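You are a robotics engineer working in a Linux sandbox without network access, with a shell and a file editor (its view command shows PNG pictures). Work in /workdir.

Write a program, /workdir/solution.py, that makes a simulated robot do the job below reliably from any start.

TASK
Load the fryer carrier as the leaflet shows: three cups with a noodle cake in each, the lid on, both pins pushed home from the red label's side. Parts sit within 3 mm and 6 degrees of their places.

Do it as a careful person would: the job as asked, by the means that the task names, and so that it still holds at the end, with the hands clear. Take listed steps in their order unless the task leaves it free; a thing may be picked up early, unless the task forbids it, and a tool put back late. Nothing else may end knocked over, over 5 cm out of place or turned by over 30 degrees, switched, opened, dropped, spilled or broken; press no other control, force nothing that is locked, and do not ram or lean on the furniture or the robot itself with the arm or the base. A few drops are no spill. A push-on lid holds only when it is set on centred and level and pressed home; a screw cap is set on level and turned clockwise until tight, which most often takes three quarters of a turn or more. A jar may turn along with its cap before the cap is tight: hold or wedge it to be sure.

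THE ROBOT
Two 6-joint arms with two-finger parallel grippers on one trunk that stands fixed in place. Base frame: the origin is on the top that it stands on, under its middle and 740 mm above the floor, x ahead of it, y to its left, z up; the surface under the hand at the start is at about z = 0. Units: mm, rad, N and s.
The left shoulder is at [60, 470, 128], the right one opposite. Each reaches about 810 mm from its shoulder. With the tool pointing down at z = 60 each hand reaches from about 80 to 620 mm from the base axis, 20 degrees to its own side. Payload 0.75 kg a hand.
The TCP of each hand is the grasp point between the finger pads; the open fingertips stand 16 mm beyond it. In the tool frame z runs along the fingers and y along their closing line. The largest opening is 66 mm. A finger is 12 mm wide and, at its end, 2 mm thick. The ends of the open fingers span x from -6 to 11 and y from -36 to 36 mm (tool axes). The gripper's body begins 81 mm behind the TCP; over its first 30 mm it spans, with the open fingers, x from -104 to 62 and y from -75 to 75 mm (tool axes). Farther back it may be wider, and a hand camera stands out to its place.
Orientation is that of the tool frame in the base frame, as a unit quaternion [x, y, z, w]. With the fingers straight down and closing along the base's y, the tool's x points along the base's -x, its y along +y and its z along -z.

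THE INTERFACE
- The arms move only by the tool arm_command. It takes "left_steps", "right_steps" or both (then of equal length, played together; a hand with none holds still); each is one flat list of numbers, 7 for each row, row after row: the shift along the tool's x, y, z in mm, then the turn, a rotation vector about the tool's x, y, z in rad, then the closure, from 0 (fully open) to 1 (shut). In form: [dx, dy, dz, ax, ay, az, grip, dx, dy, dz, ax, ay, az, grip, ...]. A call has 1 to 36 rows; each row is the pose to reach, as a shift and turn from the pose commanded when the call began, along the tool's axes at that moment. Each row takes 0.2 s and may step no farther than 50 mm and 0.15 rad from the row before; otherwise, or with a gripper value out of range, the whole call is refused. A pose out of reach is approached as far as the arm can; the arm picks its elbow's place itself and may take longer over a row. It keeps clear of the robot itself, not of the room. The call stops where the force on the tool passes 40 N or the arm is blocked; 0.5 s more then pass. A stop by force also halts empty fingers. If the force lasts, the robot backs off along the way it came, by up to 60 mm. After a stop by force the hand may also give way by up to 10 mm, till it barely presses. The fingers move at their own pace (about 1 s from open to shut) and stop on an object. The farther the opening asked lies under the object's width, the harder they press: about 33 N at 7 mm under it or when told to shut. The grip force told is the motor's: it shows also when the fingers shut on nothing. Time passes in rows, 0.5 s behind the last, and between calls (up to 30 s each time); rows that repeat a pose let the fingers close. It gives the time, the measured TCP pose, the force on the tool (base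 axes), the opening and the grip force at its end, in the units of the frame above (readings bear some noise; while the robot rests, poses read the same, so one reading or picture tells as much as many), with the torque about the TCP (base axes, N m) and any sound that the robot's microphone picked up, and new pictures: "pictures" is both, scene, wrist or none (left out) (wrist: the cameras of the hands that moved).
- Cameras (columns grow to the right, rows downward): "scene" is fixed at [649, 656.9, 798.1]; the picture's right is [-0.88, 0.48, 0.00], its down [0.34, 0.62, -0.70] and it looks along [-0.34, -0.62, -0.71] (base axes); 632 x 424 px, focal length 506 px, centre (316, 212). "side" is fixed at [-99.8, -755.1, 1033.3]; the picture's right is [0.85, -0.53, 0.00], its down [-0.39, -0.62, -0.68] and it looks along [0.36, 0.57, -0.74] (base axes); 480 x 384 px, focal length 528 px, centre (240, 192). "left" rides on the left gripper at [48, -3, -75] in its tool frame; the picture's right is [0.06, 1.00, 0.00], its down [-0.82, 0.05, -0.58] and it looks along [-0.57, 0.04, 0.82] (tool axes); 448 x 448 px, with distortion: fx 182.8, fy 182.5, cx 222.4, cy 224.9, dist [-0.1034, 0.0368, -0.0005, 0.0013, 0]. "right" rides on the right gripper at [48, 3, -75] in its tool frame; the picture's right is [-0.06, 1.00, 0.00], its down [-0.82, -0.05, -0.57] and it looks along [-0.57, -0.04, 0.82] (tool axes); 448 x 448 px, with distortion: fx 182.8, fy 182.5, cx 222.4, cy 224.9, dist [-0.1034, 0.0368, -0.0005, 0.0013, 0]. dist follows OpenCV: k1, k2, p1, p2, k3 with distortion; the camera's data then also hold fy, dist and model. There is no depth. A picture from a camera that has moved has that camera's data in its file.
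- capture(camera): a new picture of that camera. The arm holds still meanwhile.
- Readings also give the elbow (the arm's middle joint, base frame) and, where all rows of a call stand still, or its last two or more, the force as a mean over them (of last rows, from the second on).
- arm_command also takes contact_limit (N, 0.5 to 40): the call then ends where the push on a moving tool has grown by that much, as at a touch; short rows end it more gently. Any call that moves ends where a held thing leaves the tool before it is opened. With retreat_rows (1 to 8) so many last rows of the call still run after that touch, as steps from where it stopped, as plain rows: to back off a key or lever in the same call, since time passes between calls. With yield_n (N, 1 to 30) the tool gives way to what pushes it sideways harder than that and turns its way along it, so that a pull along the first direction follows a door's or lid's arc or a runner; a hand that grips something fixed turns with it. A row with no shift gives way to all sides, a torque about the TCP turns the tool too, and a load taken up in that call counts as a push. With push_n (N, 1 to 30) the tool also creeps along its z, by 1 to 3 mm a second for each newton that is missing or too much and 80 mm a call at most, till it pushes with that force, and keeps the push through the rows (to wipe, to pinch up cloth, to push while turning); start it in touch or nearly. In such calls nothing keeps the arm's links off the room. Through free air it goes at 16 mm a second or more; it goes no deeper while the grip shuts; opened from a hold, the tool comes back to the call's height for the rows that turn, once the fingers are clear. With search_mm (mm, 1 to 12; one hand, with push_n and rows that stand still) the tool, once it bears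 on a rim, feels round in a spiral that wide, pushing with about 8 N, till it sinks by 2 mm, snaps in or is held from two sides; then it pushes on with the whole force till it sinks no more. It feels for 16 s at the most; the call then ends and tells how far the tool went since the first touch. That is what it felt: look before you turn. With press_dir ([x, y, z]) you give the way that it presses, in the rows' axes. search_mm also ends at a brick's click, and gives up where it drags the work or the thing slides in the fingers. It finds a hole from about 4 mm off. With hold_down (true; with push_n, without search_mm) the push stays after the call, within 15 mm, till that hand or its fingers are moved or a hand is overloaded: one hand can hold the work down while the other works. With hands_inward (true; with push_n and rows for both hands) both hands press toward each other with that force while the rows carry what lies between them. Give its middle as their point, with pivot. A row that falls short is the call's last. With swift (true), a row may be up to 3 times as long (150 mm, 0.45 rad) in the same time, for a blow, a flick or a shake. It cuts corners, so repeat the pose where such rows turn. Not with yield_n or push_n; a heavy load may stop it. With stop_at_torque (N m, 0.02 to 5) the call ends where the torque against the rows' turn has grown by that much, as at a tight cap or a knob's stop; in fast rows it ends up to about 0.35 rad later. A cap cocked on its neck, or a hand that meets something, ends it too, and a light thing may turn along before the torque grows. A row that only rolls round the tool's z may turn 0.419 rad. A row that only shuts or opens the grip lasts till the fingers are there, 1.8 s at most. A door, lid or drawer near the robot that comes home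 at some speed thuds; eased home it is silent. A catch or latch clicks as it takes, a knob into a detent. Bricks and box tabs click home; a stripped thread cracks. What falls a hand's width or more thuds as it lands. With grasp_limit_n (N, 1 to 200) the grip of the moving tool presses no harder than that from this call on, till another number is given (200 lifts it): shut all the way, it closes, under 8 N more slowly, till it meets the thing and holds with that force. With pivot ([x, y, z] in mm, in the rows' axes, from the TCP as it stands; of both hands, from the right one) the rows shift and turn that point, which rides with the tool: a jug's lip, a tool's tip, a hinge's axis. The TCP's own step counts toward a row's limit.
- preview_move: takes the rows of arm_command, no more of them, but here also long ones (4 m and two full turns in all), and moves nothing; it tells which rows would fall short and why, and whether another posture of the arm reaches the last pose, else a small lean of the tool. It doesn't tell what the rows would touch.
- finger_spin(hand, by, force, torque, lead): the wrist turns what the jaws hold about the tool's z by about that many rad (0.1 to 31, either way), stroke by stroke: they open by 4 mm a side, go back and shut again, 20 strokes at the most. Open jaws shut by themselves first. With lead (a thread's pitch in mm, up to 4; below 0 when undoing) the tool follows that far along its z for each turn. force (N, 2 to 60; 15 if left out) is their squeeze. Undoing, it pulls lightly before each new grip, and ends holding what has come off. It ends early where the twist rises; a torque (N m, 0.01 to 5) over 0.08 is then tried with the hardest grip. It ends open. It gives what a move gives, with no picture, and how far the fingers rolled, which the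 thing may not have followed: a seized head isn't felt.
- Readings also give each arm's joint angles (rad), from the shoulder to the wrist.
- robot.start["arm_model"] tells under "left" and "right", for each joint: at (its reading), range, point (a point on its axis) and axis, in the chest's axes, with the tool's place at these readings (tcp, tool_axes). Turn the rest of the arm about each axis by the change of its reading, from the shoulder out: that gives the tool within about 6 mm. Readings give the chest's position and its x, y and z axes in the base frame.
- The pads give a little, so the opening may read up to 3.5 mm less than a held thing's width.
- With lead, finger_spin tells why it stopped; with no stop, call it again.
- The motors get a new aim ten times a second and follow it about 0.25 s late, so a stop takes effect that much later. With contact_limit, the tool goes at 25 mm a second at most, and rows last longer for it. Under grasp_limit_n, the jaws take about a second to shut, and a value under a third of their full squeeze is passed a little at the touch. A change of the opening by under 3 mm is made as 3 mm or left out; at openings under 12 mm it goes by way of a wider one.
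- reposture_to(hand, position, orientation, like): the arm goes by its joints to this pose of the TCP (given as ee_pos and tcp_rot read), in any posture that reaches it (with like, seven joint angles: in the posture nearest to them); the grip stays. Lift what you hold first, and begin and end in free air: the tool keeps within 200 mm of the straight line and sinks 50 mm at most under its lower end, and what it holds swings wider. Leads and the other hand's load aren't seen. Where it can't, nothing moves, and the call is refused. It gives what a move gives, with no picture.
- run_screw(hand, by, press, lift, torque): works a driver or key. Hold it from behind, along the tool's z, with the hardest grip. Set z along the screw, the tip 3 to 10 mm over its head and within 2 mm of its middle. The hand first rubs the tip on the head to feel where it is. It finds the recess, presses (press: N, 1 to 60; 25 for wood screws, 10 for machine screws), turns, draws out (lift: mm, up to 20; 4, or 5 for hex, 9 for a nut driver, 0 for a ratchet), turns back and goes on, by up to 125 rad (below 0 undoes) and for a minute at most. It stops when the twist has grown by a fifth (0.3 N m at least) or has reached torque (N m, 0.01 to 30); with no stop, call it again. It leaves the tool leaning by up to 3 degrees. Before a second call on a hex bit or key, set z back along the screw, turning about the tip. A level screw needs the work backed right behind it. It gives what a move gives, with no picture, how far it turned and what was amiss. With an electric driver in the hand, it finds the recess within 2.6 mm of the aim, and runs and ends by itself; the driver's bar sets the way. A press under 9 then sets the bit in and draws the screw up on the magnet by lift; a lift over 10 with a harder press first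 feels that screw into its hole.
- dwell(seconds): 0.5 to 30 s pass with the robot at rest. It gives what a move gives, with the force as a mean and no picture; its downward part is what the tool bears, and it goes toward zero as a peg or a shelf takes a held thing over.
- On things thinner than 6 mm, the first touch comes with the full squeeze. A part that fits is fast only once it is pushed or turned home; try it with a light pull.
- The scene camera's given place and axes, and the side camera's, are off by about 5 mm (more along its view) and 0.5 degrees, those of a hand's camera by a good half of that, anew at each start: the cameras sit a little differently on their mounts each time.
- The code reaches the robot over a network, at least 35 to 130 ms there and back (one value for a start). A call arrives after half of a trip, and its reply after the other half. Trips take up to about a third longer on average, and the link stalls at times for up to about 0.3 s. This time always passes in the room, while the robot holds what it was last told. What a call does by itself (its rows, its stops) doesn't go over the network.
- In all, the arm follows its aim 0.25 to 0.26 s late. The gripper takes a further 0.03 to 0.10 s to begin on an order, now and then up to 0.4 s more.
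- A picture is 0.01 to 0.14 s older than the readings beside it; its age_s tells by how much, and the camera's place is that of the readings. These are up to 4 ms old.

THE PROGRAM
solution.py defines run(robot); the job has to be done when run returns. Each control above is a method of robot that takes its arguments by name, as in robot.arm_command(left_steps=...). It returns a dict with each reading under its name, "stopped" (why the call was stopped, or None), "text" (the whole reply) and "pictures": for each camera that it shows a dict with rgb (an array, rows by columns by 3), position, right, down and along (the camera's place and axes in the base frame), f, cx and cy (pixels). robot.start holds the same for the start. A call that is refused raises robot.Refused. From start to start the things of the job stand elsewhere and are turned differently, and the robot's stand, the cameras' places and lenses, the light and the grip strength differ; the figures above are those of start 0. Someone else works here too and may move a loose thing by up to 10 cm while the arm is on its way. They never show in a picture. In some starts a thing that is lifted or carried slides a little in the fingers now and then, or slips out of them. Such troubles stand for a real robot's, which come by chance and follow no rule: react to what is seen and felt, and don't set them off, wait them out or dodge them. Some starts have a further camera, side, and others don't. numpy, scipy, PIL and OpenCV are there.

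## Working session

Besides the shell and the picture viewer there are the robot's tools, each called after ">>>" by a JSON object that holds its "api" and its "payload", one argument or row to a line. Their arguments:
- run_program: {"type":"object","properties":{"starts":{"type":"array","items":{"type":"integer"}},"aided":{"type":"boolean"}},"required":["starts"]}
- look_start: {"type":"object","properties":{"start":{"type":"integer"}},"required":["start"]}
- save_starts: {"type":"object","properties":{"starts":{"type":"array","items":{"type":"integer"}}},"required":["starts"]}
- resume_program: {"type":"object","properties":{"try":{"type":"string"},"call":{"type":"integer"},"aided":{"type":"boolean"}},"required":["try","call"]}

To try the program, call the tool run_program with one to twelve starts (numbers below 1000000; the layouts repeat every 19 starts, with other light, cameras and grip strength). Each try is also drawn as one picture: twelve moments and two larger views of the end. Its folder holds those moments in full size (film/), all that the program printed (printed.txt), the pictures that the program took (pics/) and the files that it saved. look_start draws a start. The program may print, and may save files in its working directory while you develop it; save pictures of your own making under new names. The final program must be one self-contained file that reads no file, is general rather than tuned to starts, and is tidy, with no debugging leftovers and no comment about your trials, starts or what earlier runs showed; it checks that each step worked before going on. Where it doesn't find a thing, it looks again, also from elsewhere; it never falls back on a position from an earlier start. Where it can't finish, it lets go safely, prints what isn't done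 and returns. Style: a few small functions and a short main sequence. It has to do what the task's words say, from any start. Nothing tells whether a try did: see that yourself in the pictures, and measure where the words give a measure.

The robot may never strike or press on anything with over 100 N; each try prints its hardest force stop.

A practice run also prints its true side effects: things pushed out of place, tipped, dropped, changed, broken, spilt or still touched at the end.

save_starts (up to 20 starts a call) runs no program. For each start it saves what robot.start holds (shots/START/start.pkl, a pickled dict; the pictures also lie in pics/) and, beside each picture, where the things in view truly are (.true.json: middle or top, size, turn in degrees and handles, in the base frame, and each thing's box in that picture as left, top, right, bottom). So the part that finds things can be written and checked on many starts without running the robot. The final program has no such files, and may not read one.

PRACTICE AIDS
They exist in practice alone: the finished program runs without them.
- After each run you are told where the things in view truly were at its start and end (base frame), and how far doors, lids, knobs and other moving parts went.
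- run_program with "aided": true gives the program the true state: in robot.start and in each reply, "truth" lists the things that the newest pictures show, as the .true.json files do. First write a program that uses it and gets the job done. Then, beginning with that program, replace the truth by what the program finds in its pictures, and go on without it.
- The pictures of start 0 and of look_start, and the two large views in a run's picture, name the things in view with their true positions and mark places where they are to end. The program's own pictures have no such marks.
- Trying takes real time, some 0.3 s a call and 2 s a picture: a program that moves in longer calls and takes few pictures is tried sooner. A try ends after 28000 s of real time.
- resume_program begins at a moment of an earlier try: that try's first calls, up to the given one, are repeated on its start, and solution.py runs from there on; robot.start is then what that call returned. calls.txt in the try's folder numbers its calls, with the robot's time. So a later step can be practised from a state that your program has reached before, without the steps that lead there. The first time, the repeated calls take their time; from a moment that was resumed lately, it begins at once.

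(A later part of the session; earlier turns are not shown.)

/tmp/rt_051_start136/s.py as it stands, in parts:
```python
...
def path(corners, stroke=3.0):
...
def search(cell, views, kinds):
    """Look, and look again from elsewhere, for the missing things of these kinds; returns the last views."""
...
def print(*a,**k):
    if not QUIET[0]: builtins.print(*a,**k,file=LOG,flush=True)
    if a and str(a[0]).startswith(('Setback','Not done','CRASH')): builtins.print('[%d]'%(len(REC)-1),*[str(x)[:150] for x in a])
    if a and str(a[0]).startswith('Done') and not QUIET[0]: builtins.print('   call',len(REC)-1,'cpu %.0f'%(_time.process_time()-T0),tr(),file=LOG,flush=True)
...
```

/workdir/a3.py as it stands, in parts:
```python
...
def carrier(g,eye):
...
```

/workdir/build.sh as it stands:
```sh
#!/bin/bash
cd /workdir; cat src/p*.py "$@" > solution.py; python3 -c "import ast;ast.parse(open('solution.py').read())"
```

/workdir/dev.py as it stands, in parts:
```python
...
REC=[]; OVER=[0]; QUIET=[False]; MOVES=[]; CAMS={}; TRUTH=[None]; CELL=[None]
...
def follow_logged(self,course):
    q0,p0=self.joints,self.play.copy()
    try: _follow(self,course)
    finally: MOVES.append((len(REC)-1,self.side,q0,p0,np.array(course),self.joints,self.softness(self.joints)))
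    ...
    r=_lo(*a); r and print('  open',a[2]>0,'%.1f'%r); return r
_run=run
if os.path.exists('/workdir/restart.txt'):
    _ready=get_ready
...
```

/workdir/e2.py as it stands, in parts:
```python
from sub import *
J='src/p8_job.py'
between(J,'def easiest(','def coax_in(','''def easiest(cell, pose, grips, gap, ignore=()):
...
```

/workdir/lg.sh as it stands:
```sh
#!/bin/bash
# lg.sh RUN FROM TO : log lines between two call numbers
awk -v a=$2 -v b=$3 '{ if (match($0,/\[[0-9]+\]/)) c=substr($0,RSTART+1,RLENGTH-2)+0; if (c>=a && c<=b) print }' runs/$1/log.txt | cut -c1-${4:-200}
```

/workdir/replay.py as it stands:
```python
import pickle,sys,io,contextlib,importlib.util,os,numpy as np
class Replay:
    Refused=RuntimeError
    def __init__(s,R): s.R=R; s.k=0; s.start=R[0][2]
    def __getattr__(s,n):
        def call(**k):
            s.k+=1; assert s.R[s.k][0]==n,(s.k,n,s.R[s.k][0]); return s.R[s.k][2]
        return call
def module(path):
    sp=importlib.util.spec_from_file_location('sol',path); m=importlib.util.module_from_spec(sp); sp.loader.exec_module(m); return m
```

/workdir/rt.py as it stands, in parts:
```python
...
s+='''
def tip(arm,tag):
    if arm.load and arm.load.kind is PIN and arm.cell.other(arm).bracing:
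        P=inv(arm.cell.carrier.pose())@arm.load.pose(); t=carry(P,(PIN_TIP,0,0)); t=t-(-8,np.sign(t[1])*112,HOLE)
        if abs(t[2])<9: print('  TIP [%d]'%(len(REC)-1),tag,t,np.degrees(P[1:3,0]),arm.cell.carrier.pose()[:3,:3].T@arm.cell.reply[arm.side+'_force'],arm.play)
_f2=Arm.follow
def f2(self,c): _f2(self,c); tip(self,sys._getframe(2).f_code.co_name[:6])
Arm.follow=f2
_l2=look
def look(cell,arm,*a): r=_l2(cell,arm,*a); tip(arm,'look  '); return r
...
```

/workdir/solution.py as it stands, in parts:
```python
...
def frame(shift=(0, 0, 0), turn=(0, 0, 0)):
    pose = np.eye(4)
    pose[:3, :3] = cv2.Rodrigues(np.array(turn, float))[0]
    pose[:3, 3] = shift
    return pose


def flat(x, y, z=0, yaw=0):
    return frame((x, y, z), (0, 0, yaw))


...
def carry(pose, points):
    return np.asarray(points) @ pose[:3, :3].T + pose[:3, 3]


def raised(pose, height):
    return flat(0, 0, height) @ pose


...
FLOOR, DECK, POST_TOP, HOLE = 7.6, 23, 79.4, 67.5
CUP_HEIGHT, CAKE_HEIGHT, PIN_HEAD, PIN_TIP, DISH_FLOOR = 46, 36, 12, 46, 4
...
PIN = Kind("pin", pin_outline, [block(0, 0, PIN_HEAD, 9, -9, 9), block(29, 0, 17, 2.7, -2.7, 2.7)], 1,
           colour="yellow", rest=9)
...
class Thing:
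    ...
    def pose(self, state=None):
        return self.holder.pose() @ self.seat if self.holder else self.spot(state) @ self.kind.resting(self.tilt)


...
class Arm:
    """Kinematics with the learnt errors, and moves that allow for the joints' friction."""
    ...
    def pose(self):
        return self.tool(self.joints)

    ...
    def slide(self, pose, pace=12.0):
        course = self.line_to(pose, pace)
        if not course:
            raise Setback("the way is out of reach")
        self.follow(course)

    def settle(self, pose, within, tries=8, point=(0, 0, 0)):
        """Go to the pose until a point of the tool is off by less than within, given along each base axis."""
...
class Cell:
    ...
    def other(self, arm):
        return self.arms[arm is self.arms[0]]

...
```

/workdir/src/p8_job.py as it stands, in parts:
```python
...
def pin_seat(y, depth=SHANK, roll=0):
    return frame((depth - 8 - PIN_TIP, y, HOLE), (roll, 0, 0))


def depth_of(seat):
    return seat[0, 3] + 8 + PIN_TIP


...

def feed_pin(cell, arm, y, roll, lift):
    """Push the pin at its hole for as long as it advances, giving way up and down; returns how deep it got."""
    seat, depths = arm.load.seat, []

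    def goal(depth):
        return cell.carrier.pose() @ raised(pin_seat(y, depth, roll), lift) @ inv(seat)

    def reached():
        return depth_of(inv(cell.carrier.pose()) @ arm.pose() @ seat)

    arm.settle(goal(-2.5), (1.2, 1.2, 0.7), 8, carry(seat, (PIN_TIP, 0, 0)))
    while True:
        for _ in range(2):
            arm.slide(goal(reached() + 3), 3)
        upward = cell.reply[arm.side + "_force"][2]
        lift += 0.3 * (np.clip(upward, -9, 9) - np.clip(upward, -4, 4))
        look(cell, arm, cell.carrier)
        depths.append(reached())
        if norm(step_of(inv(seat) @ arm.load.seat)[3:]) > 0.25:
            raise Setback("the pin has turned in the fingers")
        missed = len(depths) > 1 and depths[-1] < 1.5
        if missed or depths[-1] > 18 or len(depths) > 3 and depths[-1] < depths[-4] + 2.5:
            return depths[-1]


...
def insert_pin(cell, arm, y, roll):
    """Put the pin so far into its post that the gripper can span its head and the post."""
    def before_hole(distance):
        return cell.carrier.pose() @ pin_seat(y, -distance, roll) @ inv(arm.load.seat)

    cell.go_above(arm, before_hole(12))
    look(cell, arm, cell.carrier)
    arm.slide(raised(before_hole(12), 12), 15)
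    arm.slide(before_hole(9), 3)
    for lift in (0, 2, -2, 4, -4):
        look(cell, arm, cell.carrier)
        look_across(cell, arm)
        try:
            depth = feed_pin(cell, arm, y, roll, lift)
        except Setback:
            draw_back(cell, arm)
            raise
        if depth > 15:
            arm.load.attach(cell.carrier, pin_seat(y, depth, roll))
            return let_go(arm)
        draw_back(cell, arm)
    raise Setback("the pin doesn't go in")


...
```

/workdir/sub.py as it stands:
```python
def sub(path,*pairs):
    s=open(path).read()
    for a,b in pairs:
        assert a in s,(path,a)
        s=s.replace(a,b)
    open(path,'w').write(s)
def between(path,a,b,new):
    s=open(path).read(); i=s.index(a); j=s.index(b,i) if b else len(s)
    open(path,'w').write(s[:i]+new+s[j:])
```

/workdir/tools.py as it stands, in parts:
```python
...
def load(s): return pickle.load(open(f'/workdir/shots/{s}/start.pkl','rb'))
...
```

```bash
cd /workdir && cat > pk.py <<'E'
# for each pin pick: truth tilt at the grasp and at the first across, with the logged load fits
import sys,glob,pickle,os,re,numpy as np
from scipy.spatial.transform import Rotation as Ro
for d in sorted(glob.glob('/workdir/runs/'+sys.argv[1])):
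    if not os.path.exists(d+'/rec.pkl'): continue
    L=open(d+'/log.txt').read(); R=pickle.load(open(d+'/rec.pkl','rb'))
    for part in L.split('\nPICK ')[1:]:
        h=part.split('\n')[0]
        a=re.search(r'across \[(\d+)\] z,slope (\S+) (\S+) -> (\S+) (\S+) (.*)',part)
        if ' pin ' not in h or not a: continue
        m=re.search(r'load \[(\d+)\] pin ref (.*)',part); k=int(m[1]); side=h.split()[2]
        p=np.array(R[k-1][2][side+'_ee_pos'])
        def tl(k):
            q=np.array(R[k][2].get(side+'_ee_pos') or R[k-1][2][side+'_ee_pos'])
            T=[t for t in R[k][2].get('truth') or [] if 'pin' in t['name'] and np.linalg.norm(t['centre']-q)<50]
            return (T[0]['centre'][2],T[0]['tilt']) if T else None
        loads=re.findall(r'load \[(\d+)\] pin',part[:a.start()])
        print(d[-3:],side[0],h.split('pitch')[1][:5],h.split('pitch')[1][5:],'dz %.1f'%(R[k-1][2][side+'_ee_pos'][2]-R[k-2][2][side+'_ee_pos'][2]),[tl(int(j)) for j in loads],a[3],a[5],m[2])
E
python3 pk.py '0[345][1478]*'
```

```text
101 r  0.78  [ 1.6  0.8  1.3 -0.9  1.2  2. ] dz -0.2 [(9.0, 0), (151.0, 4), (68.0, 3)] 0.1 0.1 [-0.5  0.1 -1.5] [-0.1 -0.4 -0. ]
101 l  0.05  [ 1.2  0.3  1.9 -0.1  0.9  1.6] dz 0.0 [(9.0, 0), (153.0, 0), (67.0, 1)] -0.2 -0.2 [-0.9  0.1  0.8] [ 0.4 -0.2  0.8]
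102 r  0.05  [ 1.4  0.6  1.5 -0.   1.1  1.4] dz -0.5 [(9.0, 0), (157.0, 1), (66.0, 0)] 0.0 0.0 [ 0.4 -0.  -0.3] [ 0.3 -0.   1.1]
102 l  0.25  [ 1.4  0.1  2.3  0.1  0.6 -0.3] dz -0.9 [(9.0, 180), (150.0, 179), (68.0, 180)] -0.1 -0.1 [-0.1  0.1 -0.4] [ 0.1  0.  -0.1]
109 r  0.05  [ 0.8  0.6  1.5 -0.1  1.1  1.4] dz -1.5 [(9.0, 0), (155.0, 0), (67.0, 0)] -0.2 -0.2 [-0.6  0.  -0.3] [ 0.1 -0.1  0.5]
109 l  0.05  [ 1.3  0.6  1.4  0.1  1.2 -2.1] dz 0.1 [(9.0, 0), (154.0, 0), (67.0, 0)] -0.1 -0.1 [-0.  -0.   0.3] [-0.   0.1  0. ]
110 r  0.05  [ 1.3  0.6  1.4  0.   1.2 -1.9] dz -0.6 [(9.0, 45), (150.0, 45), (66.0, 44)] -0.1 -0.1 [-0.1 -0.1  0. ] [-0.2 -0.2 -0.2]
110 l  0.45  [1.3 0.4 1.8 0.6 0.7 1.8] dz -0.8 [(9.0, 0), (154.0, 1), (65.0, 1)] 0.0 0.0 [-0.5 -0.  -0.4] [ 0.2  0.1 -0.1]
111 r  0.45  [1.1 0.4 1.8 0.4 0.6 2.4] dz -0.2 [(10.0, 0), (147.0, 2), (66.0, 0)] 0.3 0.3 [ 0.1  0.1 -1.3] [0.1 0.1 0.7]
111 l  0.25  [ 1.7 -0.2  2.6 -0.2  1.   2.5] dz -0.2 [(9.0, 0), (151.0, 0), (67.0, 0)] -0.3 -0.3 [-0.1  0.  -0.3] [ 0.1 -0.3  0.2]
112 r  0.05  [ 1.4  0.6  1.5 -0.   1.1  1.4] dz -2.2 [(9.0, 0), (155.0, 1), (66.0, 2)] -0.2 -0.2 [ 0.1  0.1 -0.7] [0.1 0.2 0.5]
112 l  0.78  [ 1.1  0.1  2.5 -0.5  1.2  2.8] dz -0.4 [(9.0, 180), (156.0, 180), (68.0, 179)] 1.0 1.0 [-0.3 -0.1 -0.7] [-0.4 -0.1 -0.7]
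112 l  0.05  [ 1.   0.1  2.2 -0.1  0.9  2.6] dz -0.2 [(9.0, 180), (154.0, 180), (67.0, 180)] -0.2 -0.2 [-0.3  0.1  0.3] [-0.1  0.1 -0.7]
t97 l  0.45  [ 1.3  0.7  1.3 -0.5  1.  -1.9] dz -1.5 [(9.0, 135), (159.0, 135), (64.0, 135)] -0.1 -0.1 [ 0.5  0.1 -1.1] [ 0.1 -0.2  0.3]
114 r  0.05  [ 1.4  0.6  1.5 -0.1  1.1  1.4] dz -1.4 [(9.0, 0), (153.0, 1), (67.0, 0)] -0.0 -0.0 [ 0.1  0.1 -0.1] [ 0.   0.1 -0.1]
114 r  0.45  [ 1.1  0.3  2.   0.4  0.5 -0.9] dz -1.1 [(9.0, 0), (153.0, 1), (66.0, 0)] 0.6 0.6 [-1.  -0.  -0.5] [ 0.3 -0.1  0.5]
114 l  0.05  [ 1.1  0.1  2.2  0.1  0.8 -1.5] dz -0.5 [(9.0, 0), (151.0, 1), (66.0, 1)] -0.6 0.5 [-0.1 -0.1 -0. ] [-0.1  0.2  0.3]
115 r  0.05  [ 1.4  0.6  1.5 -0.1  1.1  1.4] dz 0.2 [(9.0, 0), (154.0, 1), (65.0, 1)] -0.5 -0.5 [ 0.2  0.1 -0.1] [-0.4 -0.1 -1.7]
115 l  0.25  [ 1.5 -0.1  2.5 -0.1  1.  -0.2] dz -0.3 [(9.0, 0), (155.0, 1), (66.0, 0)] -0.4 1.8 [-0.9 -0.   0.6] [ 0.  -0.3  0.5]
116 l  0.05  [ 1.3  0.8  1.  -0.   1.3  1.9] dz -0.9 [(9.0, 0), (155.0, 1), (67.0, 1)] -0.6 -0.6 [ 0.3  0.2 -0.9] [-0.2 -0.2 -0.5]
116 r  0.62  [ 1.2  0.7  1.4  0.6  1.3 -2.1] dz -0.1 [(9.0, 0), (150.0, 5), (64.0, 4)] 0.6 0.6 [-0.6  0.  -0.3] [0.  0.3 0.5]
117 r  0.05  [1.1 0.3 1.8 0.  0.9 0.1] dz -0.3 [(9.0, 0), (152.0, 1), (69.0, 0)] 0.2 0.2 [ 0.1  0.1 -1. ] [-0.1 -0.3 -0.1]
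117 l  0.25  [ 1.2  0.1  2.2  0.   1.1 -0. ] dz -0.2 [(9.0, 0), (155.0, 1), (69.0, 1)] -0.1 -0.1 [-1.   0.1  1.4] [ 0.2 -0.6 -0.7]
118 r  0.05  [ 1.4  0.5  1.5 -0.   1.1  0.6] dz -1.0 [(9.0, 0), (156.0, 0), (67.0, 0)] 0.3 0.3 [0.1 0.  0. ] [ 0.2 -0.2  0.4]
118 l  0.05  [ 1.  -0.2  2.5  0.1  0.8 -0.5] dz -0.1 [(9.0, 0), (152.0, 1), (66.0, 0)] -0.1 -1.4 [-0.1 -0.1 -0.1] [-0.2  0.1 -0.5]
119 r  0.05  [ 1.4  0.6  1.5 -0.   1.1  1.4] dz -0.2 [(9.0, 0), (156.0, 1), (67.0, 1)] -0.5 -2.2 [ 0.1  0.  -0.1] [-0.8 -0.  -1.8]
119 l  0.25  [ 0.6 -0.1  2.5 -0.2  1.  -0.5] dz -0.3 [(9.0, 0), (154.0, 1), (67.0, 1)] -0.5 -0.5 [-0.1 -0.  -0.1] [0.1 0.2 0.2]
120 r  0.78  [ 1.6  0.8  1.3 -0.9  1.2  2. ] dz -0.1 [(9.0, 0), (155.0, 1), (67.0, 1)] -0.0 -0.0 [-0.2  0.1 -1.3] [ 0.2 -0.4  0.2]
120 l  0.05  [ 1.2  0.3  1.9 -0.   0.9  1.6] dz -0.5 [(9.0, 0), (154.0, 0), (64.0, 0)] -0.2 -0.2 [-0.4  0.  -0.4] [ 0.1 -0.3  0.7]
122 r  0.05  [ 1.2  0.5  1.6  0.1  1.1 -1.8] dz -0.3 [(9.0, 1), (150.0, 2), (67.0, 2)] 0.3 -1.1 [-0.5  0.  -0.5] [ 0.2 -0.  -0.1]
122 l  0.05  [ 1.4  0.6  1.5 -0.1  1.1  1.5] dz -0.5 [(9.0, 0), (151.0, 0), (66.0, 0)] -0.3 -0.1 [-0.6  0.   0.6] [-0.1 -0.  -0.3]
121 r  0.05  [ 1.4  0.6  1.5 -0.   1.1  1.4] dz -0.2 [(9.0, 0), (153.0, 1), (62.0, 1)] -0.6 -0.7 [ 0.3  0.  -1.1] [0.5 0.5 0.9]
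121 l  0.05  [ 1.   0.1  2.2 -0.1  0.9  2.3] dz -0.3 [(9.0, 0), (154.0, 1), (67.0, 1)] 0.0 0.0 [ 0.5 -0.  -1. ] [ 0.3 -0.2  0.3]
123 r  0.25  [ 1.4  0.5  1.6 -0.2  0.8  0.7] dz -0.1 [(9.0, 0), (153.0, 0), (64.0, 0)] -0.0 -1.1 [-0.2  0.  -0.2] [0.3 0.1 0.7]
123 l  0.25  [0.4 0.6 1.5 0.  1.4 0.1] dz -1.7 [(9.0, 1), (156.0, 1), (68.0, 1)] 0.0 0.0 [ 0.  -0.   1.5] [ 0.  -0.6  0.4]
124 r  0.25  [ 1.4  0.7  1.1 -0.1  1.  -2.5] dz -0.5 [(9.0, 0), (152.0, 1), (67.0, 0)] -0.7 2.5 [-0.3  0.  -0.3] [0.1 0.2 0.2]
124 l  0.05  [ 1.   0.   2.3  0.   0.9 -2. ] dz -0.9 [(9.0, 0), (152.0, 1), (67.0, 0)] -0.5 -2.2 [ 0.3 -0.1 -0.1] [-0.1  0.1 -0.2]
125 r  0.05  [ 1.4  0.6  1.5 -0.1  1.1  0.4] dz 0.0 [(9.0, 0), (151.0, 1), (65.0, 1)] -0.1 -0.9 [ 0.3  0.1 -0.5] [ 0.1 -0.3  0.3]
125 l  0.05  [ 1.7 -0.   2.4  0.   0.7  0.8] dz -0.1 [(9.0, 0), (154.0, 1), (67.0, 1)] -0.3 -0.3 [-0.5 -0.   0.2] [-0.1  0.  -0.3]
126 r  0.25  [ 1.3  0.6  1.3  0.3  1.2 -1.6] dz -1.4 [(9.0, 0), (151.0, 1), (66.0, 0)] -0.4 0.2 [0.  0.1 0.1] [ 0.  -0.1 -0.2]
126 l  0.05  [ 1.1 -0.2  2.5  0.   0.8 -0.2] dz -0.2 [(9.0, 0), (154.0, 1), (67.0, 0)] -0.3 -0.4 [-0.4 -0.  -0.3] [-0.4  0.2 -0.9]
127 r  0.25  [ 1.2  0.6  1.4 -0.1  1.4  2.8] dz -0.8 [(9.0, 0), (154.0, 0), (66.0, 0)] -0.0 0.2 [ 0.  0. -1.] [-0.3 -0.3 -0.8]
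127 l  0.05  [ 0.4  0.4  1.7 -0.   1.  -2.2] dz -1.5 [(9.0, 0), (154.0, 1), (67.0, 0)] -0.2 -0.2 [-0.1 -0.1  0. ] [-0.2  0.2  0. ]
128 r  0.05  [ 0.8  0.6  1.5 -0.1  1.1  1.4] dz -0.8 [(9.0, 0), (155.0, 1), (66.0, 1)] -0.4 -0.3 [ 0.3  0.1 -0.2] [0.3 0.  0.5]
128 l  0.05  [ 1.3  0.6  1.4  0.1  1.2 -2.2] dz 0.9 [(9.0, 0), (153.0, 0), (65.0, 0)] -0.2 0.3 [-0.4 -0.   0.1] [-0.1  0.1  0. ]
130 r  0.25  [1.1 0.5 1.6 0.2 0.8 2.6] dz -0.4 [(9.0, 0), (149.0, 2), (66.0, 1)] -0.2 -2.1 [0.4 0.1 0.3] [ 0.1 -0.1 -0.1]
130 l  0.25  [ 1.7 -0.2  2.6 -0.2  1.   2.5] dz -0.2 [(9.0, 0), (150.0, 1), (66.0, 0)] 0.1 -0.9 [-0.2  0.1 -0.5] [-0.1 -0.2  0.1]
129 r  0.25  [ 1.4  0.4  1.7  0.   0.8 -0.3] dz 0.0 [(9.0, 0), (148.0, 1), (68.0, 1)] -0.1 -1.3 [-0.5 -0.   0.1] [ 0.1 -0.   0.7]
129 l  0.45  [1.3 0.4 1.8 0.6 0.7 1.8] dz -0.3 [(9.0, 0), (151.0, 1), (66.0, 2)] -0.4 -3.4 [-0.4 -0.   0.2] [0.  0.1 0.5]
131 r  0.25  [ 1.3  0.4  1.7  0.1  0.8 -0.3] dz -0.5 [(9.0, 0), (154.0, 1), (66.0, 0)] 0.0 0.7 [-0.1  0.1 -0.2] [-0.1  0.   0.4]
131 l  0.25  [ 1.1 -0.1  2.5  0.2  0.9  0.7] dz -0.1 [(9.0, 0), (153.0, 1), (67.0, 1)] -1.0 -1.0 [-1.4  0.1  1.4] [-0.6 -0.6 -0.9]
132 r  0.25  [ 0.6  0.6  1.5 -0.2  1.1  1.2] dz -1.2 [(9.0, 0), (154.0, 0), (67.0, 0)] -0.2 -1.5 [ 0.1 -0.  -0.2] [ 0.1 -0.   0.6]
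133 r  0.05  [ 1.4  0.6  1.5 -0.1  1.1  1.4] dz -1.7 [(9.0, 0), (151.0, 4), (66.0, 4)] 0.4 -4.0 [ 0.2  0.  -0.1] [-0.  -0.  -0.2]
133 l  0.05  [ 1.1  0.1  2.2  0.1  0.8 -1.5] dz -0.5 [(9.0, 0), (150.0, 3), (65.0, 5)] 0.3 0.3 [-0.4  0.1  0.2] [0.2 0.2 0.3]
134 r  0.05  [ 1.4  0.6  1.4 -0.1  1.1  1.5] dz -0.3 [(9.0, 0), (150.0, 1), (68.0, 1)] -0.5 -0.2 [-0.2  0.1 -0.3] [0.6 0.1 1.2]
134 l  0.25  [ 1.5 -0.1  2.5 -0.1  1.  -0.2] dz -0.5 [(9.0, 0), (152.0, 3), (66.0, 3)] 0.0 -3.6 [-0.5 -0.1  0.9] [ 0.2 -0.1  0.9]
135 l  0.05  [ 1.3  0.8  1.  -0.   1.3  1.9] dz 0.0 [(9.0, 0), (153.0, 1), (68.0, 1)] -0.1 -0.1 [-0.7  0.1 -0.8] [ 0.2 -0.1  0.3]
135 r  0.62  [ 1.2  0.7  1.4  0.6  1.3 -2.1] dz -1.2 [(9.0, 0), (152.0, 1), (66.0, 0)] -0.5 -0.5 [-0.2  0.   0.2] [0.1 0.1 0.9]
139 r  0.78  [ 1.6  0.8  1.2 -0.9  1.2  2. ] dz -0.1 [(9.0, 0), (157.0, 1), (65.0, 1)] -0.2 -0.2 [ 0.4  0.  -0.8] [-0.1 -0.3 -0.1]
139 r  0.62  [ 1.6  0.9  1.  -0.7  1.1  1.5] dz -0.2 [(9.0, 0), (155.0, 1), (67.0, 1)] 0.3 1.1 [ 0.2  0.  -0.1] [-0.1 -0.2 -0.2]
149 r  0.45  [1.  0.7 1.3 0.4 1.4 0.9] dz -2.3 [(9.0, 0), (151.0, 2), (65.0, 0)] -0.2 -0.2 [ 0.   0.1 -0.4] [-0.3  0.2 -0.5]
136 r  0.05  [1.1 0.3 1.8 0.  0.9 0.1] dz -1.1 [(9.0, 0), (153.0, 1), (67.0, 0)] 0.3 -0.7 [-0.3  0.1 -0.7] [ 0.2 -0.5  0.3]
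136 l  0.25  [ 1.2  0.1  2.2  0.   1.1 -0. ] dz -0.4 [(9.0, 0), (155.0, 1), (67.0, 1)] -0.5 -0.5 [-0.4 -0.   1.2] [ 0.2 -0.5 -0.6]
137 r  0.05  [ 1.4  0.5  1.5 -0.   1.1  0.6] dz -0.6 [(9.0, 0), (152.0, 0), (65.0, 1)] -0.3 -0.5 [-0.6  0.1 -0.4] [ 0.1 -0.3  0.3]
137 l  0.05  [ 1.  -0.2  2.5  0.1  0.8 -0.5] dz -1.1 [(9.0, 0), (152.0, 2), (65.0, 2)] 0.0 0.0 [-0.2  0.  -0.5] [-0.1  0.  -0.5]
138 r  0.05  [ 1.4  0.6  1.5 -0.   1.1  1.4] dz -0.2 [(9.0, 0), (153.0, 1), (66.0, 0)] -0.4 1.5 [-0.6 -0.1  0.3] [0.2 0.  0.7]
138 l  0.05  [ 0.9 -0.2  2.5  0.   0.7 -0.4] dz -0.4 [(9.0, 0), (152.0, 0), (65.0, 0)] -0.2 2.1 [-0.  -0.1 -0.3] [-0.1 -0.1 -0.2]
140 r  0.05  [ 1.4  0.6  1.5 -0.   1.1  1.4] dz 0.1 [(9.0, 1), (156.0, 0), (65.0, 1)] -0.2 0.4 [-0.   0.  -0.8] [0.5 0.  1. ]
140 l  0.05  [ 1.   0.1  2.2 -0.1  0.9  2.4] dz -0.2 [(9.0, 0), (154.0, 1), (67.0, 0)] -0.3 1.2 [-0.4 -0.1 -0.3] [ 0.2 -0.2  0.2]
141 r  0.05  [ 1.2  0.5  1.6  0.1  1.1 -1.8] dz -0.3 [(9.0, 0), (150.0, 1), (66.0, 1)] -0.6 -0.4 [-0.   0.1 -0.4] [-0.  -0.1 -0.1]
141 l  0.05  [ 1.4  0.6  1.5 -0.1  1.1  1.5] dz -1.9 [(9.0, 0), (154.0, 0), (66.0, 1)] -0.4 -1.4 [-0.   0.   0.4] [ 0.3 -0.2  0.8]
142 r  0.25  [ 1.3  0.4  1.7  0.1  0.8 -0.4] dz 0.0 [(9.0, 0), (152.0, 1), (66.0, 1)] 0.4 0.3 [-1.3  0.1 -0.7] [-0.5  0.1 -0.4]
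142 l  0.05  [ 1.3  0.6  1.4 -0.   1.2  2.2] dz -0.6 [(9.0, 1), (153.0, 0), (65.0, 0)] 0.1 0.7 [-0.5 -0.   0.1] [ 0.  -0.5  0.2]
143 r  0.25  [ 1.4  0.7  1.1 -0.2  1.  -2.5] dz 0.0 [(9.0, 0), (152.0, 1), (65.0, 0)] -0.1 -0.4 [-0.   0.1  0.3] [0.3 0.1 0.7]
143 l  0.05  [ 1.   0.   2.3  0.   0.9 -2. ] dz 0.0 [(9.0, 1), (155.0, 0), (66.0, 0)] -0.1 -0.2 [-0.2  0.  -0.5] [0.1 0.1 0.2]
144 r  0.05  [ 1.4  0.6  1.5 -0.1  1.1  0.4] dz -0.7 [(9.0, 0), (149.0, 1), (66.0, 1)] 0.5 -0.9 [-0.3 -0.1 -0.8] [-0.2 -0.5 -0.2]
144 l  0.25  [ 1.8  0.1  2.2 -0.2  0.6 -2.2] dz 0.0 [(9.0, 0), (146.0, 6), (67.0, 6)] -0.2 -0.2 [-0.9  0.1  1.2] [-0.2 -0.7  0.7]
144 l  0.05  [ 1.1  0.   2.3 -0.   0.8  2. ] dz -0.3 [(9.0, 0), (148.0, 4), (67.0, 3)] 0.6 0.6 [-0.5 -0.  -0.5] [ 0.1 -0.3  0.4]
```

```bash
cd /workdir && cat > e3.py <<'E'
from sub import *
J='src/p8_job.py'
between(J,'def feed_pin(','    while True:','''def touch_hole(arm, goal):
    """Bring the pin's tip to the mouth of its hole; where it drifts on the last bit, allow for that and try again."""
    tip, aside = carry(arm.load.seat, (PIN_TIP, 0, 0)), np.zeros(3)
    for _ in range(4):
        arm.settle(goal(-2.5), (1.2, 1.2, 0.8), 6, tip)
        arm.slide(frame(aside) @ goal(0.3), 3)
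        miss, along = carry(goal(0), tip) - carry(arm.pose(), tip), arm.load.pose()[:3, 0]
        miss -= miss @ along * along
        if norm(miss) < 1.1:
            break
        aside += 0.5 * miss


def feed_pin(cell, arm, y, roll, lift):
    """Push the pin at its hole for as long as it advances, giving way up and down; returns how deep it got.

    Its tip is aimed higher by lift, and then also tilted up, as a pin that droops in the fingers needs.
    """
    seat, depths, tip = arm.load.seat, [], flat(PIN_TIP, 0)
    tilt = tip @ frame(turn=(0, -0.016 * max(lift, 0), 0)) @ inv(tip)

    def goal(depth):
        return cell.carrier.pose() @ raised(pin_seat(y, depth, roll), lift) @ tilt @ inv(seat)

    def reached():
        return depth_of(inv(cell.carrier.pose()) @ arm.pose() @ seat)

    touch_hole(arm, goal)
''')
sub(J,("for lift in (0, 2, -2, 4, -4):","for lift in (0, 2, -2, 4, 1, -4, 6):"))
s=open('dev.py').read()
s=s.replace("_run=run\n",'''def tip(arm,tag):
    if arm.load and arm.load.kind is PIN and arm.cell.other(arm).bracing:
        P=inv(arm.cell.carrier.pose())@arm.load.pose(); t=carry(P,(PIN_TIP,0,0)); t=t-(-8,np.sign(t[1])*112,HOLE)
        if abs(t[2])<11: print('  TIP [%d]'%(len(REC)-1),tag,t,np.degrees(P[1:3,0]),arm.cell.carrier.pose()[:3,:3].T@arm.cell.reply[arm.side+'_force'])
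def follow_tip(self,c): follow_logged(self,c); tip(self,sys._getframe(2).f_code.co_name[:6])
Arm.follow=follow_tip
_run=run
''',1)
open('dev.py','w').write(s)
E
python3 e3.py; ./build.sh dev.py; python3 - <<'E'
from replay import *
import os; os.chdir('/tmp')
m=module('/workdir/solution.py')
tip=m.flat(46,0); t=tip@m.frame(turn=(0,-0.064,0))@m.inv(tip); print(m.carry(t,(0,0,0)),m.carry(t,(46,0,0)))
E
timeout 500 python3 mock.py 0 3 | tail -5
```

```text
[ 0.1  0.  -2.9] [46.  0.  0.]
[262] Not done: centring a cake in its cup
3 calls 492 40s DONE 
```

>>> {"api": "run_program", "payload": {
  "starts": [145,146,147,148,150,151,154,158],
  "aided": true
}}

```text
start 145: the program ran to its end; ended at 2418 s after 1301 calls; force stops 0; side effects: none; picture: runs/052_start145/film.png
truly, at the start (base frame, mm): fryer carrier middle [359.0, 68.0, 43.0], turned -86.0 degrees; perforated steel cup middle [109.0, 152.0, 23.0], turned 174.0 degrees; small noodle cake middle [224.0, -212.0, 22.0], turned -97.0 degrees; perforated steel cup middle [228.0, 372.0, 23.0], turned -13.0 degrees; small noodle cake middle [278.0, -295.0, 22.0], turned -57.0 degrees; perforated steel cup middle [230.0, 267.0, 23.0], turned -157.0 degrees; small noodle cake middle [353.0, -229.0, 22.0], turned -17.0 degrees; carrier lid middle [569.0, 297.0, 16.0], turned 3.0 degrees; brass locking pin middle [151.0, 244.0, 9.0], turned -164.0 degrees; brass locking pin middle [112.0, 36.0, 9.0], turned 80.0 degrees; white cake dish middle [283.0, -257.0, 8.0], turned -97.0 degrees; leaflet middle [616.0, -128.0, 133.0], turned -89.0 degrees
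truly, at the end (base frame, mm): fryer carrier middle [357.0, 67.0, 43.0], turned -87.0 degrees; perforated steel cup middle [286.0, -6.0, 31.0], turned -164.0 degrees; perforated steel cup middle [283.0, 62.0, 31.0], turned -113.0 degrees; perforated steel cup middle [278.0, 131.0, 31.0], turned 176.0 degrees; carrier lid middle [283.0, 63.0, 70.0], turned -87.0 degrees; brass locking pin middle [120.0, 367.0, 29.0], turned -122.0 degrees; brass locking pin middle [286.0, -49.0, 67.0], turned -87.0 degrees; white cake dish middle [283.0, -257.0, 8.0], turned -97.0 degrees
[98] Setback: the left arm stopped in row 7 (left hand): the held thing left the tool; the commanded pose is now the measured one
[394] Setback: the left arm stopped in row 8 (left hand): the held thing left the tool; the commanded pose is now the measured one
[504] Setback: no pin is found
[634] Setback: no pin is found
[776] Setback: no pin is found
[907] Setback: no pin is found
[1024] Setback: the left arm stopped in row 10 (left hand): the arm was blocked (arm near the robot's body); the commanded pose is now the measured one
[1030] Setback: the pin is not where it was
[1182] Setback: no pin is found
[1300] Not done: pin 2

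start 146: the program ran to its end; ended at 863 s after 483 calls; force stops 0; side effects: none; picture: runs/052_start146/film.png
truly, at the start (base frame, mm): fryer carrier middle [430.0, 100.0, 43.0], turned -89.0 degrees; perforated steel cup middle [243.0, 159.0, 23.0], turned -25.0 degrees; small noodle cake middle [322.0, -184.0, 22.0], turned -77.0 degrees; perforated steel cup middle [635.0, 452.0, 23.0], turned 46.0 degrees; small noodle cake middle [402.0, -242.0, 22.0], turned -37.0 degrees; perforated steel cup middle [526.0, 293.0, 23.0], turned 15.0 degrees; small noodle cake middle [448.0, -154.0, 22.0], turned 3.0 degrees; carrier lid middle [226.0, 360.0, 16.0], turned -84.0 degrees; brass locking pin middle [433.0, 304.0, 9.0], turned 119.0 degrees; brass locking pin middle [199.0, -76.0, 9.0], turned 177.0 degrees; white cake dish middle [393.0, -205.0, 8.0], turned -77.0 degrees; leaflet middle [684.0, -127.0, 133.0], turned -90.0 degrees
truly, at the end (base frame, mm): fryer carrier middle [426.0, 101.0, 43.0], turned -90.0 degrees; perforated steel cup middle [350.0, 101.0, 31.0], turned -8.0 degrees; small noodle cake middle [350.0, 169.0, 30.0], turned -21.0 degrees; perforated steel cup middle [351.0, 169.0, 31.0], turned 1.0 degrees; small noodle cake middle [350.0, 101.0, 30.0], turned -102.0 degrees; perforated steel cup middle [351.0, 32.0, 31.0], turned -30.0 degrees; small noodle cake middle [351.0, 32.0, 30.0], turned 20.0 degrees; carrier lid middle [350.0, 102.0, 70.0], turned 90.0 degrees; brass locking pin middle [348.0, 213.0, 67.0], turned -90.0 degrees; brass locking pin middle [348.0, -11.0, 67.0], turned -90.0 degrees; white cake dish middle [393.0, -205.0, 8.0], turned -77.0 degrees

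start 147: the program ran to its end; ended at 1235 s after 768 calls; force stops 0; side effects: none; picture: runs/052_start147/film.png
truly, at the start (base frame, mm): fryer carrier middle [387.0, 71.0, 43.0], turned -91.0 degrees; perforated steel cup middle [216.0, 402.0, 23.0], turned 43.0 degrees; small noodle cake middle [133.0, -184.0, 22.0], turned -84.0 degrees; perforated steel cup middle [71.0, 321.0, 23.0], turned -40.0 degrees; small noodle cake middle [205.0, -253.0, 22.0], turned -44.0 degrees; perforated steel cup middle [312.0, 319.0, 23.0], turned -16.0 degrees; small noodle cake middle [262.0, -172.0, 22.0], turned -4.0 degrees; carrier lid middle [535.0, 392.0, 16.0], turned 68.0 degrees; brass locking pin middle [134.0, -4.0, 9.0], turned 72.0 degrees; brass locking pin middle [402.0, -126.0, 9.0], turned -118.0 degrees; white cake dish middle [201.0, -215.0, 8.0], turned -84.0 degrees; leaflet middle [631.0, -169.0, 133.0], turned -91.0 degrees
truly, at the end (base frame, mm): fryer carrier middle [416.0, 50.0, 43.0], turned -104.0 degrees; perforated steel cup middle [343.0, 68.0, 31.0], turned 44.0 degrees; small noodle cake middle [326.0, 5.0, 30.0], turned -88.0 degrees; perforated steel cup middle [360.0, 134.0, 31.0], turned 39.0 degrees; small noodle cake middle [359.0, 135.0, 30.0], turned -161.0 degrees; perforated steel cup middle [326.0, 3.0, 31.0], turned -63.0 degrees; small noodle cake middle [342.0, 69.0, 30.0], turned 17.0 degrees; carrier lid middle [343.0, 68.0, 70.0], turned -105.0 degrees; brass locking pin middle [368.0, 178.0, 67.0], turned -104.0 degrees; brass locking pin middle [313.0, -39.0, 67.0], turned -104.0 degrees; white cake dish middle [201.0, -215.0, 8.0], turned -84.0 degrees
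[118] Setback: the cup needs another grasp
[126] Setback: the cup needs another grasp
[653] Setback: the pin has turned in the fingers

start 148: the program ran to its end; ended at 962 s after 571 calls; force stops 0; side effects: none; picture: runs/052_start148/film.png
truly, at the start (base frame, mm): fryer carrier middle [377.0, 37.0, 43.0], turned -90.0 degrees; perforated steel cup middle [147.0, 135.0, 23.0], turned 95.0 degrees; small noodle cake middle [268.0, -209.0, 22.0], turned -98.0 degrees; perforated steel cup middle [24.0, 245.0, 23.0], turned -75.0 degrees; small noodle cake middle [321.0, -293.0, 22.0], turned -58.0 degrees; perforated steel cup middle [174.0, 379.0, 23.0], turned -67.0 degrees; small noodle cake middle [397.0, -228.0, 22.0], turned -18.0 degrees; carrier lid middle [464.0, 368.0, 16.0], turned -120.0 degrees; brass locking pin middle [166.0, 266.0, 9.0], turned 53.0 degrees; brass locking pin middle [107.0, 10.0, 9.0], turned -43.0 degrees; white cake dish middle [327.0, -255.0, 8.0], turned -98.0 degrees; leaflet middle [633.0, -196.0, 133.0], turned -91.0 degrees
truly, at the end (base frame, mm): fryer carrier middle [377.0, 36.0, 43.0], turned -90.0 degrees; perforated steel cup middle [302.0, -32.0, 31.0], turned 108.0 degrees; perforated steel cup middle [303.0, 36.0, 31.0], turned -32.0 degrees; perforated steel cup middle [303.0, 104.0, 31.0], turned 112.0 degrees; carrier lid middle [303.0, 35.0, 70.0], turned 90.0 degrees; brass locking pin middle [166.0, 266.0, 9.0], turned 53.0 degrees; brass locking pin middle [141.0, -289.0, 9.0], turned -45.0 degrees; white cake dish middle [327.0, -255.0, 8.0], turned -98.0 degrees; leaflet middle [633.0, -196.0, 133.0], turned -91.0 degrees
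[328] Setback: the carrier is not where it was
[410] Setback: the carrier is not found
[486] Setback: the carrier is not found
[562] Setback: the carrier is not found
[562] Not done: pin 1, pin 2

start 150: the program ran to its end; ended at 1103 s after 624 calls; force stops 0; side effects: none; picture: runs/052_start150/film.png
truly, at the start (base frame, mm): fryer carrier middle [409.0, 119.0, 43.0], turned -86.0 degrees; perforated steel cup middle [89.0, 179.0, 23.0], turned -64.0 degrees; small noodle cake middle [303.0, -140.0, 22.0], turned -103.0 degrees; perforated steel cup middle [216.0, 170.0, 23.0], turned -40.0 degrees; small noodle cake middle [349.0, -227.0, 22.0], turned -63.0 degrees; perforated steel cup middle [175.0, 365.0, 23.0], turned -36.0 degrees; small noodle cake middle [429.0, -169.0, 22.0], turned -23.0 degrees; carrier lid middle [418.0, 438.0, 16.0], turned 79.0 degrees; brass locking pin middle [217.0, 270.0, 9.0], turned -20.0 degrees; brass locking pin middle [131.0, 286.0, 9.0], turned -102.0 degrees; white cake dish middle [358.0, -190.0, 8.0], turned -103.0 degrees; leaflet middle [673.0, -129.0, 133.0], turned -89.0 degrees
truly, at the end (base frame, mm): fryer carrier middle [455.0, 59.0, 43.0], turned -84.0 degrees; perforated steel cup middle [381.0, 51.0, 31.0], turned -13.0 degrees; perforated steel cup middle [387.0, -17.0, 31.0], turned 9.0 degrees; small noodle cake middle [375.0, 120.0, 30.0], turned -96.0 degrees; perforated steel cup middle [374.0, 118.0, 31.0], turned -89.0 degrees; small noodle cake middle [388.0, -18.0, 30.0], turned 3.0 degrees; carrier lid middle [380.0, 50.0, 70.0], turned 96.0 degrees; brass locking pin middle [389.0, -61.0, 67.0], turned -84.0 degrees; brass locking pin middle [367.0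, 162.0, 67.0], turned -86.0 degrees; white cake dish middle [358.0, -190.0, 8.0], turned -103.0 degrees
[48] Setback: the carrier is not seen well
[279] Setback: the right arm stopped in row 1 (right hand): the held thing left the tool; the commanded pose is now the measured one

start 151: the program ran to its end; ended at 832 s after 477 calls; force stops 0; side effects: none; picture: runs/052_start151/film.png
truly, at the start (base frame, mm): fryer carrier middle [435.0, 32.0, 43.0], turned -89.0 degrees; perforated steel cup middle [438.0, 353.0, 23.0], turned -130.0 degrees; small noodle cake middle [141.0, -204.0, 22.0], turned -84.0 degrees; perforated steel cup middle [306.0, 371.0, 23.0], turned 105.0 degrees; small noodle cake middle [213.0, -272.0, 22.0], turned -44.0 degrees; perforated steel cup middle [157.0, 345.0, 23.0], turned 29.0 degrees; small noodle cake middle [270.0, -191.0, 22.0], turned -4.0 degrees; carrier lid middle [385.0, 255.0, 16.0], turned 176.0 degrees; brass locking pin middle [227.0, 142.0, 9.0], turned 149.0 degrees; brass locking pin middle [501.0, -226.0, 9.0], turned -120.0 degrees; white cake dish middle [209.0, -234.0, 8.0], turned -84.0 degrees; leaflet middle [675.0, -246.0, 133.0], turned -90.0 degrees
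truly, at the end (base frame, mm): fryer carrier middle [429.0, 32.0, 43.0], turned -90.0 degrees; perforated steel cup middle [354.0, -36.0, 31.0], turned 140.0 degrees; small noodle cake middle [355.0, 31.0, 30.0], turned -148.0 degrees; perforated steel cup middle [354.0, 31.0, 31.0], turned 76.0 degrees; small noodle cake middle [353.0, 98.0, 30.0], turned 58.0 degrees; perforated steel cup middle [354.0, 100.0, 31.0], turned 15.0 degrees; small noodle cake middle [356.0, -36.0, 30.0], turned 11.0 degrees; carrier lid middle [355.0, 33.0, 70.0], turned 90.0 degrees; brass locking pin middle [351.0, 144.0, 67.0], turned -90.0 degrees; brass locking pin middle [351.0, -80.0, 67.0], turned -90.0 degrees; white cake dish middle [209.0, -234.0, 8.0], turned -84.0 degrees
[129] Setback: the cup is not where it was

start 154: the program ran to its end; ended at 1014 s after 523 calls; force stops 0; side effects: none; picture: runs/052_start154/film.png
truly, at the start (base frame, mm): fryer carrier middle [285.0, 138.0, 43.0], turned 95.0 degrees; perforated steel cup middle [50.0, 333.0, 23.0], turned -113.0 degrees; small noodle cake middle [130.0, -205.0, 22.0], turned -84.0 degrees; perforated steel cup middle [229.0, 444.0, 23.0], turned 106.0 degrees; small noodle cake middle [202.0, -273.0, 22.0], turned -44.0 degrees; perforated steel cup middle [322.0, 449.0, 23.0], turned 180.0 degrees; small noodle cake middle [260.0, -192.0, 22.0], turned -4.0 degrees; carrier lid middle [512.0, 251.0, 16.0], turned -69.0 degrees; brass locking pin middle [472.0, -3.0, 9.0], turned 4.0 degrees; brass locking pin middle [236.0, -47.0, 9.0], turned -55.0 degrees; leaflet middle [625.0, -125.0, 133.0], turned -89.0 degrees; white cake dish middle [199.0, -236.0, 8.0], turned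 -84.0 degrees
truly, at the end (base frame, mm): fryer carrier middle [266.0, 119.0, 43.0], turned 93.0 degrees; perforated steel cup middle [344.0, 54.0, 31.0], turned 86.0 degrees; perforated steel cup middle [341.0, 123.0, 31.0], turned -86.0 degrees; small noodle cake middle [336.0, 192.0, 30.0], turned 1.0 degrees; perforated steel cup middle [337.0, 192.0, 31.0], turned 126.0 degrees; small noodle cake middle [345.0, 54.0, 30.0], turned -77.0 degrees; carrier lid middle [340.0, 124.0, 70.0], turned -87.0 degrees; brass locking pin middle [349.0, 12.0, 67.0], turned 93.0 degrees; brass locking pin middle [338.0, 235.0, 67.0], turned 93.0 degrees; white cake dish middle [199.0, -236.0, 8.0], turned -84.0 degrees
[202] Setback: the cake is not where it was

start 158: the program ran to its end; ended at 884 s after 470 calls; force stops 0; side effects: none; picture: runs/052_start158/film.png
truly, at the start (base frame, mm): fryer carrier middle [419.0, 110.0, 43.0], turned -1.0 degrees; perforated steel cup middle [164.0, 266.0, 23.0], turned 141.0 degrees; small noodle cake middle [204.0, -105.0, 22.0], turned -113.0 degrees; perforated steel cup middle [393.0, 329.0, 23.0], turned -6.0 degrees; small noodle cake middle [234.0, -200.0, 22.0], turned -73.0 degrees; perforated steel cup middle [342.0, 409.0, 23.0], turned -92.0 degrees; small noodle cake middle [323.0, -157.0, 22.0], turned -33.0 degrees; carrier lid middle [614.0, 391.0, 16.0], turned 162.0 degrees; brass locking pin middle [215.0, 120.0, 9.0], turned -72.0 degrees; brass locking pin middle [240.0, 35.0, 9.0], turned -95.0 degrees; white cake dish middle [249.0, -165.0, 8.0], turned -113.0 degrees; leaflet middle [670.0, -70.0, 133.0], turned -89.0 degrees
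truly, at the end (base frame, mm): fryer carrier middle [398.0, 130.0, 43.0], turned -2.0 degrees; perforated steel cup middle [395.0, 55.0, 31.0], turned 152.0 degrees; small noodle cake middle [464.0, 52.0, 30.0], turned -83.0 degrees; perforated steel cup middle [327.0, 58.0, 31.0], turned -40.0 degrees; small noodle cake middle [327.0, 58.0, 30.0], turned -133.0 degrees; perforated steel cup middle [463.0, 52.0, 31.0], turned -82.0 degrees; small noodle cake middle [395.0, 56.0, 30.0], turned -82.0 degrees; carrier lid middle [394.0, 57.0, 70.0], turned 178.0 degrees; brass locking pin middle [282.0, 57.0, 67.0], turned -2.0 degrees; brass locking pin middle [506.0, 48.0, 67.0], turned -2.0 degrees; white cake dish middle [249.0, -165.0, 8.0], turned -113.0 degrees
```

```bash
cd /workdir; ./lg.sh 052_start148 270 412 170 | grep -v "settle\|load\|meas pin" | head -70; ./lg.sh 052_start148 0 270 170 | grep "obse carrier" | awk '{printf "%s:%s ",$3,$6}'
```

```text
  fit 159 [272] obse lid 0.66 len 1159 moved [-0.7 -1.   0.7] [ 0.  -0.1 -0.3] at [464.6 367.1   0.7]
  fit 160 [274] obse lid 0.62 len 1318 moved [0.5 1.2 0.2] [-0.2  0.   0. ] at [465.5 369.1   0.2]
  lower [277] True 2 [ 0.1 -0.4 -0.5] [ 0.1  0.2 -0. ] [2.8, -0.5, 5.1]
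  fingers [278] left 0 15.8 19.8
  fit 161 [279] meas lid 0.70 len 983 moved [-0.7 -0.8  0.7] [ 0.3 -0.1  0. ] at [465.6 366.7   0.7]
  fit 162 [279] meas lid 0.70 len 983 moved [-0.7 -0.8  0.8] [ 0.3 -0.1  0. ] at [465.6 366.7   0.8]
  fit 163 [284] meas lid 0.74 len 972 moved [ 0.  -0.6  0.3] [-0.  -0.1  0. ] at [232.8  36.5 139.7]
  fit 164 [284] meas lid 0.74 len 971 moved [ 0.  -0.7  0.3] [-0.  -0.1  0. ] at [232.8  36.5 139.7]
  fit 165 [284] obse carrier 0.74 len 614 moved [ 0.9 -0.4 -0.8] [0.1 0.3 0.1] at [304.8  36.4  -0.8]
  fit 166 [287] meas lid 0.73 len 971 moved [-0.  -0.6  0.2] [-0.1  0.   0. ] at [305.1  36.8  94.3]
  fit 167 [287] meas lid 0.73 len 971 moved [-0.  -0.7  0.1] [-0.  0.  0.] at [305.1  36.7  94.3]
  fit 168 [287] obse carrier 0.72 len 527 moved [-1.3  0.3  0.3] [-0.1 -0.   0. ] at [302.7  37.    0.3]
  feel [298] True 1 [ 0.2  1.5 -0.9] [ 0.1  0.  -0.1] [1.9, -3.8, 2.2]
  lower [300] True 2 [0.2 0.4 1.6] [ 0.1 -0.1 -0. ] [0.6, -2.2, 3.3]
  fit 169 [301] meas lid 0.72 len 915 moved [ 0.  -0.6  0.3] [-0.   0.1  0.1] at [304.2  36.9  54.4]
  fit 170 [301] meas lid 0.72 len 913 moved [ 0.  -0.7  0.3] [-0.   0.   0.1] at [304.2  36.8  54.4]
  fit 171 [304] obse carrier 0.73 len 1097 moved [ 0.3 -0.4 -0.1] [-0.2 -0.2 -0. ] at [304.2  36.3  -0.1]
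  fit 172 [304] meas lid 0.73 len 1245 moved [0.7 0.8 1.8] [ 0.6 -1.1 -0.1] at [304.7  37.4  55.4]
Done: lid
   call 304 cpu 70 rier(377,36,43|-90,0) cup(302,-32,31|108,0) cake(302,103,30|-158,0) cup(303,36,31|-32,0) cake(301,-32,30|-52,0) cup(303,104,31|112,0) cake(302,36,30|-1
  pin_effort [0. 0. 0.] 11.0
PICK [304] pin right cost 12.2 [99.8  3.6 18.4] pitch 0.45 [1.4 0.8 1.  0.2 1.7 0.5]
  fit 173 [308] obse pin 0.71 len 154 moved [-0.1 -1.1 -0.1] [-0.   0.   0.4] at [95.3 -2.4  8.9]
  fit 174 [310] obse pin 0.77 len 269 moved [0.1 0.  0.3] [ 0.   0.  -0.5] at [95.5 -1.5  9.3]
  lower [313] True 2 [-1.5 -0.1 -0.8] [0.3 0.2 0. ] [0.3, 3.8, 5.3]
  fingers [314] right 0 17.7 20.0
  fit 177 [320] obse carrier 0.67 len 527 moved [-1.4 -1.  -0.3] [-0.1 -0.1  0.5] at [302.7  35.7  -0.3]
  fingers [321] left 0 0.0 15.6
  lower [325] True 2 [-0.2 -0.8  1. ] [-0.2  0.1 -0.3] [0.0, -0.1, 4.9]
  fit 180 [328] obse carrier 0.79 len 34 moved [-0.4  1.  -0. ] [-0.  0.  0.] at [303.7  37.6  -0. ]
  fit 181 [328] obse carrier 0.79 len 34 moved [-0.7  1.  -0. ] [-0.   0.   0.2] at [303.4  37.6  -0. ]
Setback: the carrier is not where it was
  fit 182 [352] obse carrier 0.73 len 796 moved [-3.2 -1.3  0.9] [-0.1 -0.2 -0.1] at [303.3  35.2   0.9]
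  fit 183 [348] obse carrier 0.75 len 612 moved [ 0.7  1.2 -0.3] [ 0.  -0.1 -0.1] at [303.6  36.6  -0.3]
  fit 184 [350] obse carrier 0.76 len 660 moved [ 0.6  1.2 -0.2] [ 0.  -0.2  0.2] at [304.1  37.   -0.2]
  fit 185 [365] obse carrier 0.63 len 447 moved [-0.4  2.   0.3] [ 0.1 -0.   0.2] at [303.3  38.2   0.3]
CONFIRM [374] carrier False  [306.5  36.5] [304.1  36.6] -0  tilt 0.0
  fit 186 [384] obse carrier 0.75 len 719 moved [-2.3  0.7 -0.4] [ 0.1 -0.1 -0.1] at [304.2  37.2  -0.4]
  fit 187 [386] obse carrier 0.75 len 746 moved [-0.1 -1.5  0.7] [-0.1 -0.2  0.1] at [304.   35.4   0.7]
  fit 188 [403] obse carrier 0.75 len 542 moved [-0.2  1.1  0.6] [ 0.  -0.2  0.1] at [303.8  37.4   0.6]
CONFIRM [410] carrier False  [306.5  36.5] [304.1  36.6] -0  tilt 0.0
  fit 189 [384] obse carrier 0.55 len 304 moved [-47.2 -24.    0.3] [-0.  -0.   6.9] at [ 154.1 -698.9    0.3]
  fit 190 [380] obse carrier 0.49 len 215 moved [-6.6 -2.7  0.2] [-0.   0.   2.3] at [ 150.9 -698.4    0.2]
  fit 191 [393] obse carrier 0.42 len 311 moved [  0.1 -17.4   0.6] [-0.  -0.  -0.7] at [ 157.7 -713.1    0.6]
CONFIRM [410] carrier False  [ 201.3 -674.9] [304.1  36.6] -0  tilt 0.0
Setback: the carrier is not found
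[13]:0.73 [15]:0.71 [11]:0.66 [28]:0.66 [32]:0.71 [30]:0.74 [39]:0.70 [41]:0.71 [44]:0.73 [46]:0.67 [48]:0.70 [51]:0.72 [53]:0.74 [55]:0.73 [57]:0.72 [60]:0.72 [75]:0.73 [77]:0.71 [85]:0.71 [100]:0.71 [102]:0.71 [111]:0.71 [128]:0.71 [130]:0.76 [139]:0.76 [158]:0.75 [160]:0.75 [167]:0.75 [183]:0.74 [185]:0.75 [192]:0.76 [197]:0.75 [199]:0.74 [209]:0.76 [213]:0.75 [215]:0.72 [224]:0.73 [243]:0.74 [245]:0.72 [252]:0.72 [257]:0.75 [259]:0.72 [267]:0.75 
```

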